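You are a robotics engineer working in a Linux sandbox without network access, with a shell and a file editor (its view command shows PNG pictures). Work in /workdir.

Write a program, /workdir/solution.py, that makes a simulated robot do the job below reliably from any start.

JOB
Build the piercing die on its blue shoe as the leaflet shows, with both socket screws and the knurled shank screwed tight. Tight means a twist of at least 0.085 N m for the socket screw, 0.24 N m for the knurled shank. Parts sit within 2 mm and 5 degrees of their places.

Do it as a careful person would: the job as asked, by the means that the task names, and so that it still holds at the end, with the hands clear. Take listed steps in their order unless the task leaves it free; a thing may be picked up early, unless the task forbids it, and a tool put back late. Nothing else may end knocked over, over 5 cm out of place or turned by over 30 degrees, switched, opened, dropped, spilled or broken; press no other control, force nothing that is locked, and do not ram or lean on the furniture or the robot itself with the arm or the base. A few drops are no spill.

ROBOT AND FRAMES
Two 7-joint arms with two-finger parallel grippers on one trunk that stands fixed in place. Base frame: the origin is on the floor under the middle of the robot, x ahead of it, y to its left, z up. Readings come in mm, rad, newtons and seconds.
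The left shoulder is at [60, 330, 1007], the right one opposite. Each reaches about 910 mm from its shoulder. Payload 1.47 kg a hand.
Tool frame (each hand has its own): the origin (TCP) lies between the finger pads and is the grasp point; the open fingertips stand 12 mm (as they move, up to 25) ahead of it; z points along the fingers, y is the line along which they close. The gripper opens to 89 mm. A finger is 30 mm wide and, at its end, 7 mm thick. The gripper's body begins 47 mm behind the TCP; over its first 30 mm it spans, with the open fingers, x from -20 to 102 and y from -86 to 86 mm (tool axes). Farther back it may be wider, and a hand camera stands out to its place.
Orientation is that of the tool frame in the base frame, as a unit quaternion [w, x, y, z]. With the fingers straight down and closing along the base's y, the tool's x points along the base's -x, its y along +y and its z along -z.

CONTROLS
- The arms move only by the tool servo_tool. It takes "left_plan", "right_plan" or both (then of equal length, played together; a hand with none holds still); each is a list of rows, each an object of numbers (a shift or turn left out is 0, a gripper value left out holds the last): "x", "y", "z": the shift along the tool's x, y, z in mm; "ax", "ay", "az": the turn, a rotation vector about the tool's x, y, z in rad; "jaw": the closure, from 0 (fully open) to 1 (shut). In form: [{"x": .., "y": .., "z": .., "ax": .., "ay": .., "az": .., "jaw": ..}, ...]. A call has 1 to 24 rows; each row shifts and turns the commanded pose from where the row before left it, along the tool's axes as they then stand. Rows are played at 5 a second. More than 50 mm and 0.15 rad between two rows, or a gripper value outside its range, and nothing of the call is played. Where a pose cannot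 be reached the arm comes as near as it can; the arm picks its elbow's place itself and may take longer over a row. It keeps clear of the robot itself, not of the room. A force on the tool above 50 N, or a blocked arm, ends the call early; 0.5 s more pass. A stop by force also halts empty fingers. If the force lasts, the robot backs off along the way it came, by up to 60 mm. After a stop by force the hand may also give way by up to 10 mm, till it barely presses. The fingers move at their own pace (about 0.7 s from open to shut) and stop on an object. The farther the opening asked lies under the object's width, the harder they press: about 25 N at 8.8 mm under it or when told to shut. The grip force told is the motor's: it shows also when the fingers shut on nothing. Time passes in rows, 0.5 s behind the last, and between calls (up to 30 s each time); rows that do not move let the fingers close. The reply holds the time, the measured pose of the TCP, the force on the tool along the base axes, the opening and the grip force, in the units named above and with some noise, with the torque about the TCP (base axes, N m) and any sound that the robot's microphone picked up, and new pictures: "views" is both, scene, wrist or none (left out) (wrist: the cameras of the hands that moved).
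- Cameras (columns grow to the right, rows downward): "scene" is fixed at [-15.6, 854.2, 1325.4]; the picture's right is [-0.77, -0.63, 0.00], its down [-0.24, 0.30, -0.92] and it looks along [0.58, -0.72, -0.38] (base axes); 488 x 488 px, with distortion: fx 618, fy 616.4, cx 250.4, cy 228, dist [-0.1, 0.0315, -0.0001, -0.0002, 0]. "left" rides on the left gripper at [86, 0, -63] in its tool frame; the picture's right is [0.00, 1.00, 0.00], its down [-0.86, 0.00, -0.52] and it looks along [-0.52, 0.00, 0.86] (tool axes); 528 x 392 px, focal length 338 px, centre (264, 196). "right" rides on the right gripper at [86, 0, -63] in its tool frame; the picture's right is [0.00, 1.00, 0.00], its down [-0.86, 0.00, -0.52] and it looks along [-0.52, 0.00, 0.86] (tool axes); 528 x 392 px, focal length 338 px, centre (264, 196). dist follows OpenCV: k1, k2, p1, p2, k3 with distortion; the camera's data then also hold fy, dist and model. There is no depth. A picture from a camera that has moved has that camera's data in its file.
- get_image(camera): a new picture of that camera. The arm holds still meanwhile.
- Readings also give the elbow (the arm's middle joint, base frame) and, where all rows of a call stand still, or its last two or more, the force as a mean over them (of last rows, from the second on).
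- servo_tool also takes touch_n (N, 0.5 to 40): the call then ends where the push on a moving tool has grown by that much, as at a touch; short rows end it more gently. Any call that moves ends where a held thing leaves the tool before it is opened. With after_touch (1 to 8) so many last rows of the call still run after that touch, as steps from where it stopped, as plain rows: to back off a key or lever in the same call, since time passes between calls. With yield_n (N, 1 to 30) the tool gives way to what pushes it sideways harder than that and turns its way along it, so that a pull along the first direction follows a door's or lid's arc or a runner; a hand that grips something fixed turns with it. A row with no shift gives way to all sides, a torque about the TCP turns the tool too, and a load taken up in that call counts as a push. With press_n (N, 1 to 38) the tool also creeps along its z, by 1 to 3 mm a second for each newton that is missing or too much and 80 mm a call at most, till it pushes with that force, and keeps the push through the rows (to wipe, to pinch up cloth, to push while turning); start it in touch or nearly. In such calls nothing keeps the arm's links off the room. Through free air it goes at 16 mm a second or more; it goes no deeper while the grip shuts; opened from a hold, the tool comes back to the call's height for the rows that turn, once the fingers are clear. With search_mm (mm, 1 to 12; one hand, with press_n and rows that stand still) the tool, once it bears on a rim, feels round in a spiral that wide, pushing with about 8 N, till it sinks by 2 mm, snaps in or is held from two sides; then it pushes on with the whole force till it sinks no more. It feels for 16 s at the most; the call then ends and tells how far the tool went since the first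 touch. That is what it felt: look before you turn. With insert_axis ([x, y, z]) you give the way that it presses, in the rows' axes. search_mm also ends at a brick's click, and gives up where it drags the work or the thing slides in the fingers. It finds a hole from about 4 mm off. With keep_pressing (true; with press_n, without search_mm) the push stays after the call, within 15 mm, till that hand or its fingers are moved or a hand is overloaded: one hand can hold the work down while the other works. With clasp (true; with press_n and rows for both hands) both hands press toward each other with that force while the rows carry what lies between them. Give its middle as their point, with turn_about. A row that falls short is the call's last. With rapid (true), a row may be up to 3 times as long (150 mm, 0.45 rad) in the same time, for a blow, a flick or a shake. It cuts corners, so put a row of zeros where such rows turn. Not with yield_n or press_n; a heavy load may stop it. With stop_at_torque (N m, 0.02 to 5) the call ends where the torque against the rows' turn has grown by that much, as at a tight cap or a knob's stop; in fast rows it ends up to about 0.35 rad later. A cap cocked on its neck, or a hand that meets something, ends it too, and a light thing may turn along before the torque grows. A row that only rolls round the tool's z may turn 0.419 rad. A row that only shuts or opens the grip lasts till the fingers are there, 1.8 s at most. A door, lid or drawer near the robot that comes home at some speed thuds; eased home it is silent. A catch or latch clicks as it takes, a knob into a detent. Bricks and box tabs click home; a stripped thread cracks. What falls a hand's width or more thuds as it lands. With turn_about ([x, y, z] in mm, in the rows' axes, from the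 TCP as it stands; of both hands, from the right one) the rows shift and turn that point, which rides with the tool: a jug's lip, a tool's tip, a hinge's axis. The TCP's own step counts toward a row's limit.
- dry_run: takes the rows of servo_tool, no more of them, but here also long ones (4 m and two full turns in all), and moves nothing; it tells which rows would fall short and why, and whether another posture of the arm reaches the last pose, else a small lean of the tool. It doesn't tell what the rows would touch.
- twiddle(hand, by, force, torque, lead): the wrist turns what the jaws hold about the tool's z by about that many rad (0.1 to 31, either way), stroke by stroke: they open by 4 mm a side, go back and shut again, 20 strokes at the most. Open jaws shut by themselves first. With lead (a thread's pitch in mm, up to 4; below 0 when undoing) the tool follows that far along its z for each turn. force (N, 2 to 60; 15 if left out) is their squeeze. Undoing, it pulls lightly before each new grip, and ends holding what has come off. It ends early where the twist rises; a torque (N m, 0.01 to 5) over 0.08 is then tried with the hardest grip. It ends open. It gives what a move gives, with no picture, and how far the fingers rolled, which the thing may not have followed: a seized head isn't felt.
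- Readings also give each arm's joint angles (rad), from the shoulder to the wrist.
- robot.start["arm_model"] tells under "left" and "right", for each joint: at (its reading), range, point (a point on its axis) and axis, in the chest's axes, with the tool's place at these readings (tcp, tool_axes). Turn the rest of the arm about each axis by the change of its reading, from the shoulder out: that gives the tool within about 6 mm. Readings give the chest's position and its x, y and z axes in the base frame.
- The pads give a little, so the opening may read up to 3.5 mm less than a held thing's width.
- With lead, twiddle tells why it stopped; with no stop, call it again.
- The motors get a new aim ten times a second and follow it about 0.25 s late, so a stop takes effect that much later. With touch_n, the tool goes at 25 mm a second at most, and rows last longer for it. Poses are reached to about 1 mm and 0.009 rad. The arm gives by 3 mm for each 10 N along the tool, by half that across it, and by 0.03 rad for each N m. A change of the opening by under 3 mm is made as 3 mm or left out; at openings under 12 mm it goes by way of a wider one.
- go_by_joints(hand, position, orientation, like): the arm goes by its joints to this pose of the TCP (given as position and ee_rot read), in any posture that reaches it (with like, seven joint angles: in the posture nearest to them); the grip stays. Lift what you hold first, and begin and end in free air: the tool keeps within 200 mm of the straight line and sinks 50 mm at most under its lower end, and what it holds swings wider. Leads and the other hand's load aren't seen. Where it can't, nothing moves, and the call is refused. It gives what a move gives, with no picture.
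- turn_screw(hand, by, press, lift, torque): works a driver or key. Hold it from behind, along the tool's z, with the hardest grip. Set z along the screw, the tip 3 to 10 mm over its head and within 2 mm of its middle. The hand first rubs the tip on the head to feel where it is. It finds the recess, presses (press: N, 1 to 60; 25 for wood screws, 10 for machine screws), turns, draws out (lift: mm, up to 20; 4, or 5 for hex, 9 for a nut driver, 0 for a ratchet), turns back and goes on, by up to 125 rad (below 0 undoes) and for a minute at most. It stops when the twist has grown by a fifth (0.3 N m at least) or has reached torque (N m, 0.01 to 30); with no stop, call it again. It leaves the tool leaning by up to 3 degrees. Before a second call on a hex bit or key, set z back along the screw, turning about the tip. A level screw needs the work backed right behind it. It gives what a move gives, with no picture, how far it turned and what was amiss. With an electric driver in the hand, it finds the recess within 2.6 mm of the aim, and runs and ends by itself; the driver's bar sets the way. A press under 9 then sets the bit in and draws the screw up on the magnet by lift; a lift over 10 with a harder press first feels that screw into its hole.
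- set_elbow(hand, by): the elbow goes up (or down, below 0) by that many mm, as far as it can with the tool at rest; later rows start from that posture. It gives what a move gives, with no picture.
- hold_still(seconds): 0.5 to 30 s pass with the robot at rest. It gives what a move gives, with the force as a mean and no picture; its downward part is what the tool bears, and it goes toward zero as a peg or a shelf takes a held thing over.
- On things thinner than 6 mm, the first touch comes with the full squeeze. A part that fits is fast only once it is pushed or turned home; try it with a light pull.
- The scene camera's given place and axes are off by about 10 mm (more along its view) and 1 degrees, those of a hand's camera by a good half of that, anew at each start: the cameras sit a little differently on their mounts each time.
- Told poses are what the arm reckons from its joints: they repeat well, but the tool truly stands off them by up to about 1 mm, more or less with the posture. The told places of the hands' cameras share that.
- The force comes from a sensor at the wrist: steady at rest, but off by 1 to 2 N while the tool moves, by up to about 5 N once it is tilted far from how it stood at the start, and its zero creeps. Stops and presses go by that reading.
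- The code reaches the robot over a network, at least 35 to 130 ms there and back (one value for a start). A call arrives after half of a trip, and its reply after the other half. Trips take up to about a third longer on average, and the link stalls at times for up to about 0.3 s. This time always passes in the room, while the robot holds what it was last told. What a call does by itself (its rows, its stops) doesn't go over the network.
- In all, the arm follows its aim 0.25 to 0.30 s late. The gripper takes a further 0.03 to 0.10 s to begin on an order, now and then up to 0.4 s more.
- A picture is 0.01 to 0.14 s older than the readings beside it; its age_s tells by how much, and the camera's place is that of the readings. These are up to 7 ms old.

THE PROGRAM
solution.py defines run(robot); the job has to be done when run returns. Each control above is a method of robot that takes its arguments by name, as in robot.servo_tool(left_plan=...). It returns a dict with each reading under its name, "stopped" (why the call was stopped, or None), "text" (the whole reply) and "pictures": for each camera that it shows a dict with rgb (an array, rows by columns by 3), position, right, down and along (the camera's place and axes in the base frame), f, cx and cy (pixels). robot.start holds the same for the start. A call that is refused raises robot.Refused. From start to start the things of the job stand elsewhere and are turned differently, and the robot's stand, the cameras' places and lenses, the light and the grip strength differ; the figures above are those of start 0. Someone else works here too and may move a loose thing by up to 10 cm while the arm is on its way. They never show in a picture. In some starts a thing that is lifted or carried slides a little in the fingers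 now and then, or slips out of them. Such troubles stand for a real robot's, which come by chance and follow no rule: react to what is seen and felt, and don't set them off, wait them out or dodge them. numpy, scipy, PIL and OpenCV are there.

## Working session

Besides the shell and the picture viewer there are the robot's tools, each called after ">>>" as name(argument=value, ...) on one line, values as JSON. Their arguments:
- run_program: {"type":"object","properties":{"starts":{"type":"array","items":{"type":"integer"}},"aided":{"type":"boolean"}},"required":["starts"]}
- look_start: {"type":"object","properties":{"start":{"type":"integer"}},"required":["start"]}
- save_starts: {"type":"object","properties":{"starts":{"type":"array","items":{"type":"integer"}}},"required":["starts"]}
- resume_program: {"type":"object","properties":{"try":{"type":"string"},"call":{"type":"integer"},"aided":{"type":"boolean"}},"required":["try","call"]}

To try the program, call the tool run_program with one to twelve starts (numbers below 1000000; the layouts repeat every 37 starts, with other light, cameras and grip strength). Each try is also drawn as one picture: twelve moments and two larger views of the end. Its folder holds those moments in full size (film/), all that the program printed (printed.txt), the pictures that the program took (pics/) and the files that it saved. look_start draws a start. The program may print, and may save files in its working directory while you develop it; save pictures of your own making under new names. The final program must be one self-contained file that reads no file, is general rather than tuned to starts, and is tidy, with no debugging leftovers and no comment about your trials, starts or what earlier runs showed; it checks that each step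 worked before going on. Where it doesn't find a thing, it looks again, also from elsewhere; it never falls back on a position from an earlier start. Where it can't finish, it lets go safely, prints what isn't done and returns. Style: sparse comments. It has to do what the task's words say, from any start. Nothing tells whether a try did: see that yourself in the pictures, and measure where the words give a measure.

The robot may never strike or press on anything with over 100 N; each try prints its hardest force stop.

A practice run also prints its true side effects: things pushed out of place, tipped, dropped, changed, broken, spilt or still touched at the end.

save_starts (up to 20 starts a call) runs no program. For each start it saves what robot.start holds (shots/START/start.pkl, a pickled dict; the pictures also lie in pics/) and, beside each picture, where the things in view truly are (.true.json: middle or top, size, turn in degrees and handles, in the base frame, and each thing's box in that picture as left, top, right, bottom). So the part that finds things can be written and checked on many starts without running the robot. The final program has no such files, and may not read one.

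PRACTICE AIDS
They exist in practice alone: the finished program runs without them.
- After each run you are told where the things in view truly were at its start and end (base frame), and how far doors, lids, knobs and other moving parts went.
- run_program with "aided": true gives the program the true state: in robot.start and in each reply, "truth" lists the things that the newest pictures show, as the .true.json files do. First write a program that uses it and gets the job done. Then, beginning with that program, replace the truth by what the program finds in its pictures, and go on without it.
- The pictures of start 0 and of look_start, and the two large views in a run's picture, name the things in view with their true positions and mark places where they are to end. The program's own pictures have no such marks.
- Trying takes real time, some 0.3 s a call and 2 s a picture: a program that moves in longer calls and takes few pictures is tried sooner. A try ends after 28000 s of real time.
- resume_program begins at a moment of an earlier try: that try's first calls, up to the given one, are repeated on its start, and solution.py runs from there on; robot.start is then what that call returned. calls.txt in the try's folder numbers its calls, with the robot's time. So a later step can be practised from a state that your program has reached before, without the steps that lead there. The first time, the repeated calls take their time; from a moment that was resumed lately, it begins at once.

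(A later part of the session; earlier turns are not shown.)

```bash
cd /workdir; cat dev/src/50_job.py
```

```text
# ---------------------------------------------------------------- taking and putting

class Grip:
    """How a kind of part is held: its width between the fingers; when it stands, how deep they go below its top
    and the tilts to choose from; when it lies, how far from its top they meet it."""

    def __init__(self, width, depth, tilts, lying=None):
        self.width, self.depth, self.tilts, self.lying = width, depth, tilts, lying


GRIPS = {
    "dowel": Grip(8, 21, (25, 32, 40), 6),
    "die block": Grip(48, 12.5, (10, 18, 25, 32)),
    "bush": Grip(16, 8, (8, 14, 20, 28), 2),
    "stripper": Grip(48, 10, (10, 18, 25, 32)),
    "screw": Grip(10, 10, (12, 20, 28, 35), 4),
    "pillar": Grip(18, 40, (25, 32, 40), 42),
    "spring": Grip(26.5, 26, (40, 32, 25), 18),
    "punch plate": Grip(46, 8.7, (26, 32)),
    "punch": Grip(14, 9, (12, 20, 28, 35), 3),
    "backing plate": Grip(46, 6.8, (20, 26, 14)),
    "shank": Grip(25, 26, (25, 32), 12),
    "rest": Grip(12, 7.5, (35, 45, 55, 25)),
}
# Parts held by a small head swivel under a firm push, so they are dabbed in: this far below their entry.
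DAB_DEPTHS = {"screw": 5, "punch": 10}


def grasp_from_top(shape, width, tilt, depth, cross=None):
    """The tool's pose in a part's frame: the axis leaves the fingertips `cross` off their middle,
    and they end `depth` below the top."""
    R, tip = pointing(0, tilt), fingertip(width)
    p = -R @ [-min(9.0, tilt / 2) if cross is None else cross, 0, tip]
    p[2] = shape.height - depth - (R @ [-12.5, 0, tip - 2.5])[2] + 2.5
    return p, R


def grasp_from_side(shape, width, tilt, beyond, below_top):
    """The tool's pose in a part's frame: the fingertips reach `beyond` the axis and meet it `below_top`."""
    R, tip = pointing(0, tilt), fingertip(width)
    p = np.array([beyond - 2.5 - 12.5 * abs(R[0, 0]) - (tip - 2.5) * R[0, 2], 0, 0])
    heights = np.arange(-60, 60, 0.25)
    axis = (heights[:, None] * UP - p) @ R
    p[2] = shape.height - below_top - heights[(abs(axis[:, 0]) < 15) & (axis[:, 2] < tip) & (axis[:, 2] > -15)].mean()
    return p, R


def grasps(part):
    """Yields a cost, the tool's pose in the part's frame, and the part turned in each way that looks the same."""
    grip = GRIPS[part.kind]
    if not part.lying:
        turned = [part.moved(R=part.R @ spin(k)) for k in range(0, 360, 180 if part.shape.slabs else 15)]
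        aside = [0, part.shape.slabs[-1][4] if part.shape.slabs else 0, 0]
        for (k, tilt), (cost, share) in product(enumerate(grip.tilts), ((0, 1), (9, 0.65))):
            p, R = grasp_from_top(part.shape, grip.width, tilt, share * grip.depth)
            yield 0.7 * k + cost, (p + aside, R), turned
        return
    ends = [part, part.flipped()] if part.kind in REVERSIBLE else [part]
    ends = [end.moved(R=aligned(end.axis, -UP)) for end in ends]
    half, tilts = grip.width / 2, (36, 30, 55, 62, 45, 75, 90) + (105, 125, 144) * (len(ends) == 1)
    spots = [(0, half + 4, grip.lying), (1, half - 0.9, grip.lying), (9, half - 0.9, 1.5 * grip.lying + 3)]
    if part.kind in DAB_DEPTHS:
        spots += [(cost, part.shape.body[0], k * part.shape.height) for cost, k in ((3, 0.62), (6, 0.85))]
    for tilt, (cost, beyond, below_top), roll in product(tilts, spots, (0, 180)):
        p, R = grasp_from_side(part.shape, grip.width, tilt, min(beyond, 12), below_top)
        yield cost, (p, R @ spin(roll)), ends


def tip_pose(point, R):
    """The pose at which the lower corner of the shut fingertips rests on a point."""
    return point + UP * 2.5 - R @ [-12.5, 0, fingertip(0) - 2.5], R


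def spiral(k, heading):
    """The k-th of a series of level shifts that fill a growing disc evenly; the first goes against the heading."""
    return spin(heading + 42.5 + 137.5 * k) @ [0.8 * math.sqrt(k), 0, 0]


def footholds(part):
    """Yields ways to set the fingertips on top of a part: a cost, the tool's pose and the opening."""
    shape, spots, tilts = part.shape, [(0, part.top)], (8, 18, 28, 38, 50)
    if shape.slabs:
        length, width, _, top, _ = shape.slabs[0]
        spots = [(6 * math.hypot(u, v), part.at(u * length, v * width, top))
                 for u, v in product((0, -0.2, 0.2, -0.4, 0.4), (0, -0.25, 0.25))]
    elif part.lying:
        radius, z0, z1 = shape.body
        spots, crest = [], radius * unit(UP - part.axis[2] * part.axis)
        for u in (0, -0.3, 0.3):
            centre = part.at(0, 0, z0 + (0.5 + u) * (z1 - z0))
            spots.append((6 * abs(u) + 1, centre + crest))
            # Fingers that straddle the part keep it from rolling.
            for aside, tilt, roll in product((0, 180), tilts, (0, -0.2, 0.2, -0.38, 0.38)):
                p, R = tip_pose(0.75 * crest, pointing(bearing(part.axis) + aside, tilt))
                turn = rot(roll * part.axis)
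                yield 6 * abs(u) + 4 * abs(roll), (centre + turn @ p, turn @ R), 1.3 * radius
    for (cost, spot), heading, tilt in product(spots, range(-120, 121, 15), tilts):
        askew = abs(wrap(heading - bearing(part.axis), 180)) * part.lying
        if askew < 55:
            yield cost + askew / 20, tip_pose(spot, pointing(heading, tilt)), 0


def brink(part, x):
    """The cost of leaving a part at that x, if it could roll off the front of the bench."""
    return np.maximum(FRONT + 170 - x, 0) * (not part.shape.slabs)


class Place:
    """Where a part is to go. It may be turned by any of `turns`, first meets something `entry` above its place,
    and may be let go up to `drop` above it, so that the fingers keep off the surface at height `floor`."""

    def __init__(self, part, turns, floor, entry, drop):
        self.part, self.turns, self.floor, self.entry, self.drop = part, turns, floor, entry, drop


class Hands(Bench):
    def merit(self, arm, p, R, width, points):
        """Rates a pose by its room and its spare reach, also at the height of travel."""
        reach = min(arm.spare_reach(p, R), arm.spare_reach([p[0], p[1], max(p[2] + 30, self.z + 175)], R) + 4)
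        wrist = arm.wrist(p, R)[1]
        if (reach < 3 or abs(arm.roll(p, R)) > 150 or p[2] - hand_hang(R, width) < self.z + 0.3
                or min(p[1] * arm.sign, wrist[1] * arm.sign) < -270 or wrist[2] < self.z + 62
                or any(distance(p, q) < 6 and np.linalg.norm(rotvec(R.T @ S)) < 0.09 for q, S in self.vain)):
            return min(reach, 0) - 20
        room = arm.clearance(p, R, width, points)
        if room < 0.8:
            return max(room, -10) - 3
        return min(reach / 2, room - 0.5, 10) - abs(arm.roll(p, R)) / 120 + 1

    def seat(self, part):
        built = [self.shoe, *self.built]
        floor = float(Relief([other for other in built if other.shape.slabs], self.z).height(part.p))
        entry = float(Relief(built, self.z).height(np.vstack([part.cloud(), part.p])).max() - part.p[2])
        return Place(part, range(0, 360, 180 if part.shape.slabs else 15), floor, entry, max(entry - 5, 1))

    def free_places(self, part):
        """Places on the bare bench at which a part can be taken anew."""
        relief = Relief(self.things(part), self.z)
        points = np.array([[x, y, self.z] for x in range(560, 780, 20) for y in range(-540, 460, 20)], float)
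        for arm in self.arms:
            cost = (np.linalg.norm(points - part.p, axis=1) + np.linalg.norm(points - arm.shoulder, axis=1)) / 15
            cost += brink(part, points[:, 0]) / 5
            p = points[np.argmax(np.minimum(relief.room(points), 70 + part.shape.radius) - cost)]
            clouds = {k: Part(part.kind, p, spin(k)).cloud() for k in range(0, 360, 15)}
            turns = [k for k, cloud in clouds.items() if relief.room(cloud).min() > 8 and cloud[:, 0].min() > 500]
            if turns and (part.kind not in ("screw", "shank") or not part.lying):
                yield Place(Part(part.kind, p), turns, self.z, 0, 12)
            for aside in () if part.shape.slabs else (-35, 0, 35):
                axis = spin(arm.radial(p) + aside) @ [-1, 0, 0]
                lying = Part(part.kind, p - axis * part.shape.height / 2, aligned(axis, -UP))
                yield Place(lying.settled(self.z), (0,), self.z, 0, 10)

    def taking(self, arm, part, grasp, turned, points):
        width = GRIPS[part.kind].width + 6
        ways = [0, 40 * part.axis] if part.lean > 5 and not part.lying else [0]
        merits = [min(self.merit(arm, one.at(*grasp[0]) + way, one.R @ grasp[1], width, points) for way in ways)
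                  for one in turned]
        return max(merits), turned[int(np.argmax(merits))]

    def ease(self, part, points, arms=None):
        """The merit of the best grasp of a part."""
        return max(self.taking(arm, part, grasp, turned, points)[0] - cost / 3
                   for arm in arms or self.arms for cost, grasp, turned in grasps(part))

    def putting(self, arm, held, place, points):
        """The merit and the tool's pose for putting a held part in its place, and how early it has to be let go."""
        width, options = GRIPS[held.kind].width + 7, []
        for k in place.turns:
            R = spin(k) @ place.part.R @ held.R.T
            p = place.part.p - R @ held.p
            early = max(0.0, place.floor + 1.1 + hand_hang(R, width - 7) - p[2])
            merit = -30
            if early <= place.drop + 2.5 * bool(arm.held):
                merit = self.merit(arm, p + UP * early, R, width, points)
            if arm.held and np.linalg.norm(rotvec(arm.R.T @ R)) < 0.13:
                merit += 1.5
            options.append((merit - early / 8, p, R, early))
        return max(options, key=lambda option: option[0])

    def plan(self, part, places):
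        """The best way to take a part and put it in one of the places: arm, grasp, turned part and place."""
        points = self.cloud(part)
        best = (-np.inf, None)
        for cost, grasp, turned in grasps(part):
            held = Part(part.kind, -grasp[1].T @ grasp[0], grasp[1].T)
            for arm in self.arms if best[0] < 22 - cost else ():
                take, one = self.taking(arm, part, grasp, turned, points)
                for place in places if take > 0 else ():
                    put = self.putting(arm, held, place, points)[0]
                    merit = min(take, put) + 0.1 * (take + put) - cost + 0.3 * (not arm.parked)
                    merit += 8 * (place.part.lean < 1)
                    if put > -1 and merit > best[0] and arm.natural(one.at(*grasp[0]), one.R @ grasp[1]) is not None:
                        best = (merit, (arm, grasp, one, place), cost, round(take, 1), round(put, 1))
        log("plan", part.kind, *([best[1][0].side, round(math.degrees(math.acos(-best[1][1][1][2, 2]))), round(heading_of(best[1][2].R @ best[1][1][1])), *best[2:]] if best[1] else ["none"]))
        return best[1]

    def take(self, arm, part, grasp, turned, sure=False):
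        """Looks at a part from close by and picks it up. Returns whether that worked."""
        grip, points = GRIPS[part.kind], self.cloud(part)
        clear, way_up = (grip.width + 4, UP) if part.lying else (grip.depth, part.axis)
        planned = p, R = turned.at(*grasp[0]), turned.R @ grasp[1]
        above, wide = p + way_up * (clear + (40 if part.shape.slabs else 22)), max(grip.width + 22, 34)
        self.travel(arm, above, R, wide if arm.clearance(above, R, wide, points) > 2 else grip.width + 6, look=True)
        view, seen = arm.view(), turned
        sigma = FLAT if part.shape.slabs else [0.3, 0.3, 0, 0, 0, 0.01] if part.lying else UPRIGHT
        for reaches in ((9, 6, 4), (3, 2, 1.5, 1.5))[part.lying:]:
            seen = fit(seen, [view], sigma, reaches, self.things(part))
        log("seen", part.kind, seen.p - turned.p, round(wrap(seen.yaw - turned.yaw), 2), "score", round(seen.score, 2), view, seen)
        if seen.score < (0.15 if part.lying else 0.35):
            if not sure:
                return False
            seen = turned
        p, R = seen.at(*grasp[0]), seen.R @ grasp[1]
        slack = 12 if arm.clearance(p, R, grip.width + 12, points) > 3 else 6
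        if arm.approach(p + way_up * (clear + 3), R, np.zeros(3), grip.width + slack, tolerance=slack / 8):
            arm.follow(([*(arm.p - way_up * (clear + 3))[:2], p[2]], arm.R), step=8, touch_n=7)
        if arm.p[2] < p[2] + 2:
            arm.go(0, {}, free=False)
            log("shut", arm.width, arm.read("grasp_force"), arm.read("ft_force"), arm.pose()[0] - p)
            if (2 * part.shape.body[0] if part.lying else grip.width) - 2.5 < arm.width < grip.width + 2.5:
                arm.hold(seen)
                arm.held.p[1], arm.held.R = -(grasp[1].T @ grasp[0])[1], grasp[1].T
                self.forget(part)
                arm.go((arm.p + way_up * 24, arm.R), step=8, settle=0)
                return True
            if arm.width < 2:
                self.phantoms.append(part)
            arm.let_go(max(arm.width + 6, grip.width + slack))
        log("vain", arm.pose()[0] - p)
        self.vain.append(planned)
        return False

    def escapes(self, part):
        """Shifts that take a part past its neighbours to where it is easier to grasp, the best first."""
        relief, points, cloud = Relief(self.things(part), self.z), self.cloud(part), part.cloud()
        options, lengthwise = [], bearing(part.axis) if part.lying else part.yaw
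        for turn in range(0, 360, 30):
            shifts = np.arange(0, 170, 10)[:, None] * spin(lengthwise + turn)[:, 0]
            clouds = cloud + shifts[:, None]
            room = relief.room(clouds)
            bumps = ((relief.height(clouds) > cloud[:, 2] + 3) & (room < -2)).sum(1)
            for n in (2, 4, 6, 9, 12, 16):
                x = clouds[n, :, 0]
                if (bumps[:n + 1].max() > bumps[0] + 2 or x.min() < min(500, cloud[:, 0].min())
                        or x.max() > max(BACK, cloud[:, 0].max())):
                    break
                there = part.moved(part.p + shifts[n])
                ease = self.ease(there.settled(self.z) if room[n].min() > 0 else there, points)
                far = min(distance(there.middle[:2], arm.shoulder[:2]) for arm in self.arms)
                cost = max(far - 680, 0) / 2 + n + 12 * (part.lying and turn % 180 > 0)
                cost += brink(part, there.middle[0] + min(shifts[n, 0], 0) / 2) / 2
                options.append((10 * np.clip(ease, 0, 6) + min(room[n].min(), 45) - cost, shifts[n]))
        return [shift for _, shift in sorted(options, key=lambda option: -option[0])]

    def slider(self, part, shifts):
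        """The first of the shifts for which a hand has room, with the arm, its first pose and its opening; or None."""
        points, sink = self.cloud(part), UP * (part.middle - part.settled(self.z).middle)
        starts = [(cost, self.merit(arm, *pose, opening, points), arm, pose, opening)
                  for arm in self.arms for cost, pose, opening in footholds(part)]
        starts = [start[2:] for start in sorted(starts, key=lambda start: start[0] - start[1]) if start[1] > 0]
< truncated lines 263-265 >
...ening in [start for start in starts if start[-1] or not rolls][:60]:
                if all(self.merit(arm, p + k * shift - sink * (k == 1), R, opening, points) > 0
                       for k in (0.2, 0.4, 0.6, 0.8, 1)):
                    return shift, arm, p, R, opening
        return None

    def slide(self, part, shifts=None):
        """Drags a part under the fingertips out of a spot where it cannot be grasped. Returns where to look for it."""
        tried = [way for start, way in self.slides if distance(start, part.middle) < 6]
        way = self.slider(part, sorted(shifts or self.escapes(part),
                                       key=lambda shift: sum(unit(shift) @ way > 0.8 for way in tried)))
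        if way is None:
            log("slide", part.kind, "no room")
            return part.middle
        shift, arm, p, R, opening = way
        log("slide", part.kind, arm.side, shift, opening, round(heading_of(R)), round(math.degrees(math.acos(-R[2, 2]))))
        self.travel(arm, p + UP * 25, R, opening)
        zero = arm.read("ft_force")[2]
        if not arm.follow((p - UP * 8, R), step=4, touch_n=4, free=False) and arm.p[2] < p[2] + 8:
            if part.lying and any(rack.contains(part.middle - UP * 10, 10) for rack in self.racks.values()):
                # A steady push would bring the fingers down on the rack and drag it along.
                low = self.z + SHAPES["rack"].height + 1.5 + hand_hang(R, opening)
                start = np.array([*arm.p[:2], max(arm.p[2] - 2.5, low)])
                log("level", start - p, low - p[2])
                arm.follow((start, R), {}, (start + shift, R), step=8, free=False)
            else:
                arm.press(10 + zero, {}, {}, (arm.p + shift, arm.R), {}, step=8)
        log("slid", arm.pose()[0] - p, arm.read("ft_force"), zero, arm.width)
        self.vain.append((p, R))
        self.slides.append((part.middle, unit(shift)))
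        if opening:
            arm.let_go(2 * opening + 2)
        arm.rise(30, step=10)
        return part.middle + level(arm.p - p)

    def check_hold(self, arm, view, doubt):
        """Corrects the held part's pose for sliding in the fingers; in doubt, also for a long slide or a swivel."""
        p, R = arm.pose()
        axes = aligned(UP, np.cross(UP, R[:, 1]))
        load, pivot = arm.load(), p + R @ [-5, 0, 17]
        tips, shown, poses = load.kind != "bush", len(visible_edges(load, view)) + 1, []
        guesses = ([(0, angle) for angle in (-0.12, 0.12, -0.25, 0.25, -0.4, 0.4)] if load.kind in DAB_DEPTHS
                   else [(drop, 0) for drop in np.arange(5, GRIPS[load.kind].depth - 3, 5)])
        for drop, angle in [(0, 0)] + guesses * doubt:
            turn = rot(angle * axes[:, 1])
            seen = load.moved(pivot + turn @ (load.p - pivot) - drop * UP, turn @ load.R)
            for slide, reaches in ((5, (9, 6, 4, 3)), (1, (2, 1.5, 1.5))):
                seen = fit(seen, [view], [0.3 * tips, 0, slide, 0, 0.04 * tips, 0], reaches, axes=axes, pivot=pivot)
            poses.append((seen.score * min(1, len(visible_edges(seen, view)) / shown) - 0.2 * bool(poses), seen))
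        seen = max(poses, key=lambda pose: pose[0])[1]
        log("inhand", axes.T @ (seen.p - load.p), np.degrees(rotvec(axes.T @ seen.R @ load.R.T @ axes))[1], round(seen.score, 2), view, seen)
        if seen.score > 0.4:
            arm.hold(seen)

    def check_die(self, arm, view):
        """Moves the die to where this hand's camera sees it. Returns whether it is seen."""
        hidden = self.loose + ([arm.load()] if arm.held else [])
        for reaches in ((5, 3, 2, 1.5, 1.5), (16, 12, 8, 5, 3, 2, 1.5)):
            shoe = fit(self.shoe, [view], [2, 2, 0.3, 0, 0, 0.01], reaches, hidden, riders=self.built)
            log("die", shoe.p - self.shoe.p, round(shoe.yaw - self.shoe.yaw, 2), "score", round(shoe.score, 2), view, shoe)
            if shoe.score > (0.4 if distance(shoe.p, self.shoe.p) < 1.2 else 0.55):
                self.shift(self.shoe, shoe)
                return True
        return False

    def set_down(self, arm, place):
        """Puts the held part on the bare bench."""
        _, p, R, early = self.putting(arm, arm.held, place, self.cloud())
        self.travel(arm, p + UP * (early + 20), R)
        arm.follow((p + UP * (early or -3), R), step=5, touch_n=5, free=False)
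        arm.let_go(arm.width + 12)
        arm.rise(40, step=15)

    def unload(self, arm):
        if arm.held:
            points, places = self.cloud(), list(self.free_places(arm.load()))
            if not places:
                raise Trouble(f"there is no room to put the {arm.held.kind} down")
            self.set_down(arm, max(places, key=lambda place: self.putting(arm, arm.held, place, points)[0]))

    def hover(self, arm, place, doubt):
        """Carries the held part over its seat, and looks at both. Returns whether the die was seen."""
        _, p, R, _ = self.putting(arm, arm.held, place, self.cloud())
        hides_die = arm.held.shape.radius > 90
        aside = -55 * np.sign(R[0, 1]) * level(R[:, 1]) * hides_die
        self.travel(arm, p + aside + UP * (place.entry + 22), R, look=True)
        view = arm.view()
        self.check_hold(arm, view, doubt)
        return self.check_die(arm, view)

    def feel_in(self, arm, p, R):
        """Dabs the held part round the point p till its tip sinks in. Returns whether it did."""
        for k in range(18):
            if k:
                arm.rise(3, ([*(p + spiral(k, heading_of(R)))[:2], arm.p[2] + 3], R), step=3)
            done = arm.follow(([*arm.p[:2], p[2]], arm.R), step=0.8, touch_n=3.5, free=False, settle=0)
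            log("dab", k, done, arm.load().p - self.aim.p, arm.read("ft_force"))
            if done:
                return True
        return False

    def insert(self, arm, place, proud):
        """Lowers the held part into its seat, where it may stay `proud`, and lets go.

        Returns how far it was left to drop.
        """
        seat = place.part
        for search, doubt in ((4, False), (5, True), (7, True)):
            if not self.hover(arm, place, doubt):
                self.track(self.shoe, self.look_round(self.shoe.top))
                self.hover(arm, place, doubt)
            merit, p, R, early = self.putting(arm, arm.held, place, self.cloud())
            if merit < -5:
                raise Trouble(f"the {seat.kind} is held badly")
            if distance(p[:2], arm.p[:2]) > 20:
                arm.go((p + UP * (place.entry + 18), R), step=20)
            if not arm.approach(p + UP * (place.entry + 3), R, arm.held.p):
                # An early touch shows how far the part has slid down in the fingers.
                load = arm.load()
                log("early touch", load.p - seat.p, place.entry)
                arm.hold(load.moved([*load.p[:2], min(load.p[2], seat.p[2] + place.entry)]))
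                arm.rise(15, step=10)
                continue
            log("above", arm.load().p - seat.p, "entry", round(place.entry, 1), "early", round(early, 1), "merit", round(merit, 1))
            if seat.kind in DAB_DEPTHS and not self.feel_in(arm, p + UP * (place.entry - DAB_DEPTHS[seat.kind]), R):
                arm.rise(15, step=10)
                continue
            arm.follow(([*arm.p[:2], p[2] + (early if early > 1 else -3)], arm.R), step=6, touch_n=9, free=False)
            log("down", arm.load().p - seat.p, arm.read("ft_force"))
            due = max(early, proud)
            if arm.load().p[2] - seat.p[2] > min(due + 2.5, place.entry - 1):
                arm.press(14, {}, {}, search_mm=search)
                log("search", arm.load().p - seat.p, arm.read("ft_force"))
            left = arm.load().p[2] - seat.p[2]
            if left < due + min(4.5, 0.42 * (place.entry - due)) and distance(arm.load().p[:2], seat.p[:2]) < 9:
                arm.let_go(arm.width + 7)
                return left
            arm.rise(place.entry + 8 - left, step=10)
        raise Trouble(f"the {seat.kind} does not go in")

    def reach_over(self, part):
        """Brings the shut fingertips of a hand that has room there over a part. Returns that arm."""
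        points = self.cloud()
        options = [(arm, *tip_pose(part.top, pointing(heading, tilt)))
                   for arm, tilt, heading in product(self.arms, (12, 22, 32), range(-60, 61, 20))]
        arm, p, R = max(options, key=lambda option: self.merit(*option, 0, points))
        self.travel(arm, p + UP * 25, R, 0)
        return arm

    def press_home(self, arm, seat, above, wiggle):
        """Pushes a part down with the shut fingertips. Returns how far its top then stands proud."""
        p, R = tip_pose(seat.top, pointing(heading_of(arm.R), max(12.0, math.degrees(math.acos(-arm.R[2, 2])))))
        arm.go((np.array([*arm.p[:2], p[2] + above + 5]), arm.R), 0, (p + UP * (above + 5), R), {}, step=15)
        arm.follow((arm.p - UP * (above + 10), arm.R), step=4, touch_n=7, free=False)
        log("pressed", arm.pose()[0] - p, arm.read("ft_force"))
        if wiggle and arm.pose()[0][2] > p[2] + 1.2:
            arm.press(20, {}, {}, search_mm=wiggle)
            log("wiggled", arm.pose()[0] - p, arm.read("ft_force"))
        return arm.pose()[0][2] - p[2]

    def straighten(self, arm, stuck, proud):
        """Pinches a part that is stuck askew from two sides, each time lifting it a little and letting it drop."""
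        width = GRIPS[stuck.kind].width
        grasp = grasp_from_top(stuck.shape, width, 10, min(proud - 1, 6), -7)
        half = min(self.stroke_range(arm, stuck, grasp, self.cloud()), 45)
        arm.rise(12, width + 7, step=15, settle=0)
        for aside in (half, -half):
            p, R = self.stroke(arm, stuck, grasp, aside, aside)[0]
            self.move(arm, p + UP * 14, R)
            arm.follow((p, R), step=4, touch_n=7)
            arm.follow(0, {}, (arm.p + UP * 1.5, arm.R), {}, free=False)
            log("pinched", arm.width, arm.pose()[0] - p, arm.read("ft_force"))
            gone = arm.stopped_by("left the tool") or arm.width < width / 2
            arm.let_go(width + 7)
            arm.rise(10, free=False, settle=0)
            if gone:
                return

    def drive_home(self, arm, seat, above):
        for k, wiggle in enumerate((0, 0, 0, 4, 0, 0, 0, 5, 0, 0, 5)):
            proud = self.press_home(arm, seat, above, wiggle or 2 * (seat.kind != "punch"))
            if proud < 2:
                return
            if proud > 3 and not seat.shape.slabs:
                self.straighten(arm, seat.moved(seat.p + UP * proud + 0.7 * spiral(k, heading_of(arm.R))), proud)
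            above = proud + 2
        raise Trouble(f"the {seat.kind} does not go home")

    def check_seated(self, arm, seat, proud):
        """Backs away and looks whether a part stands in its seat."""
        arm.rise(max(seat.top[2] + proud + 18 + hand_hang(arm.R, arm.width) - arm.p[2], 5), step=15, settle=0)
        arm.go(max(GRIPS[seat.kind].width + 22, 44), look=True)
        view = arm.view()
        log("sits", truth(seat.kind), view, seat)
        if not is_seated(seat, [view], self.mat, self.things()):
            raise Trouble(f"the {seat.kind} is not in its seat")

    @staticmethod
    def stroke(arm, part, grasp, first, last, step=7.5, lift=0.0):
        """Poses on an arc round a part, between two angles from the radial (degrees)."""
        angles = arm.radial(part.p) + np.linspace(first, last, int(abs(last - first) / step) + 2)
        return [(part.p + spin(angle) @ grasp[0] + UP * lift, spin(angle) @ grasp[1]) for angle in angles]

    def stroke_range(self, arm, part, grasp, points):
        """How far to either side of the radial a hand can swing round a part, in degrees."""
        half = 0
        while half < 90 and all(arm.spare_reach(p + UP * 40, R) > 3
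                                and arm.clearance(p, R, GRIPS[part.kind].width + 7, points) > 1
                                for p, R in self.stroke(arm, part, grasp, -half - 7.5, half + 7.5, 360)):
            half += 7.5
        return half

    def tighten(self, part, thread):
        """Screws a part down with the fingers until the torque stops two strokes in a row early;
        a last, firm stroke follows."""
        width, points = GRIPS[part.kind].width, self.cloud(part)
        options = [(self.stroke_range(arm, part, grasp, points), arm, grasp) for arm in self.arms for grasp in
                   (grasp_from_top(part.shape, width, tilt, thread.depth, -0.6 * tilt) for tilt in thread.tilts)]
        half, arm, grasp = max(options, key=lambda option: option[0])
        log("strokes", arm.side, half, round(math.degrees(math.acos(-grasp[1][2, 2]))))
        if half < 15:
            raise Trouble(f"there is no room to turn the {part.kind}")

        def arc(*angles, **options):
            return self.stroke(arm, part, grasp, *angles, **options)

        self.travel(arm, *arc(0, 0, lift=thread.depth + 26)[0], width + 24, look=True)
        self.check_die(arm, arm.view())
        arm.go(width + 8, *arc(0, half, lift=thread.depth + 16), settle=0)
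        if not arm.follow(arc(half, half)[0], step=8, touch_n=7):
            raise Trouble(f"the fingers met something beside the {part.kind}")
        stops, slow = 0, part.turns > 0
        for _ in range(int(9 * 180 / half) + 4):
            # Weak fingers slide round a tight head before they reach the full torque.
            torque = thread.torque if part.turns < thread.turns + 1.2 else thread.least
            arm.follow(0, *arc(half, -half, 7.6 if slow else 15)[1:], free=False, settle=0, stop_at_torque=torque,
                       **({} if slow else {"rapid": True}))
            at = wrap(heading_of(arm.R) - arm.radial(part.p))
            log("stroke", arm.width, arm.read("ft_force"), round(half - at), round(part.turns, 1), torque, arm.stopped_by("torque grew"), truth(part.kind))
            if not arm.stopped_by("left the tool") and abs(arm.width - width) > 2.5:
                arm.let_go(width + 8)
                raise Trouble(f"the {part.kind} is not between the fingers")
            stopped = arm.stopped_by("torque grew")
            # The fingers may slide over a flat of the head before they catch on a corner.
            stops = stops + 1 if stopped and slow and half - at < 62 else 0
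            slow = slow or stopped
            part.turns += (half - at) / 360 * (not stops)
            if stops == 2:
                arm.follow(*arc(at, max(at - 65, -half), 5)[1:], free=False, settle=0, stop_at_torque=thread.most)
                log("firm", arm.stopped_by("torque grew"), round(at - wrap(heading_of(arm.R) - arm.radial(part.p))), truth(part.kind))
                arm.let_go(width + 7)
                arm.rise(thread.depth + 15, step=15, settle=0)
                return
            arm.go(width + 7, {}, *arc(at, half, 20)[1:], rapid=True)
        raise Trouble(f"the {part.kind} does not get tight")
```

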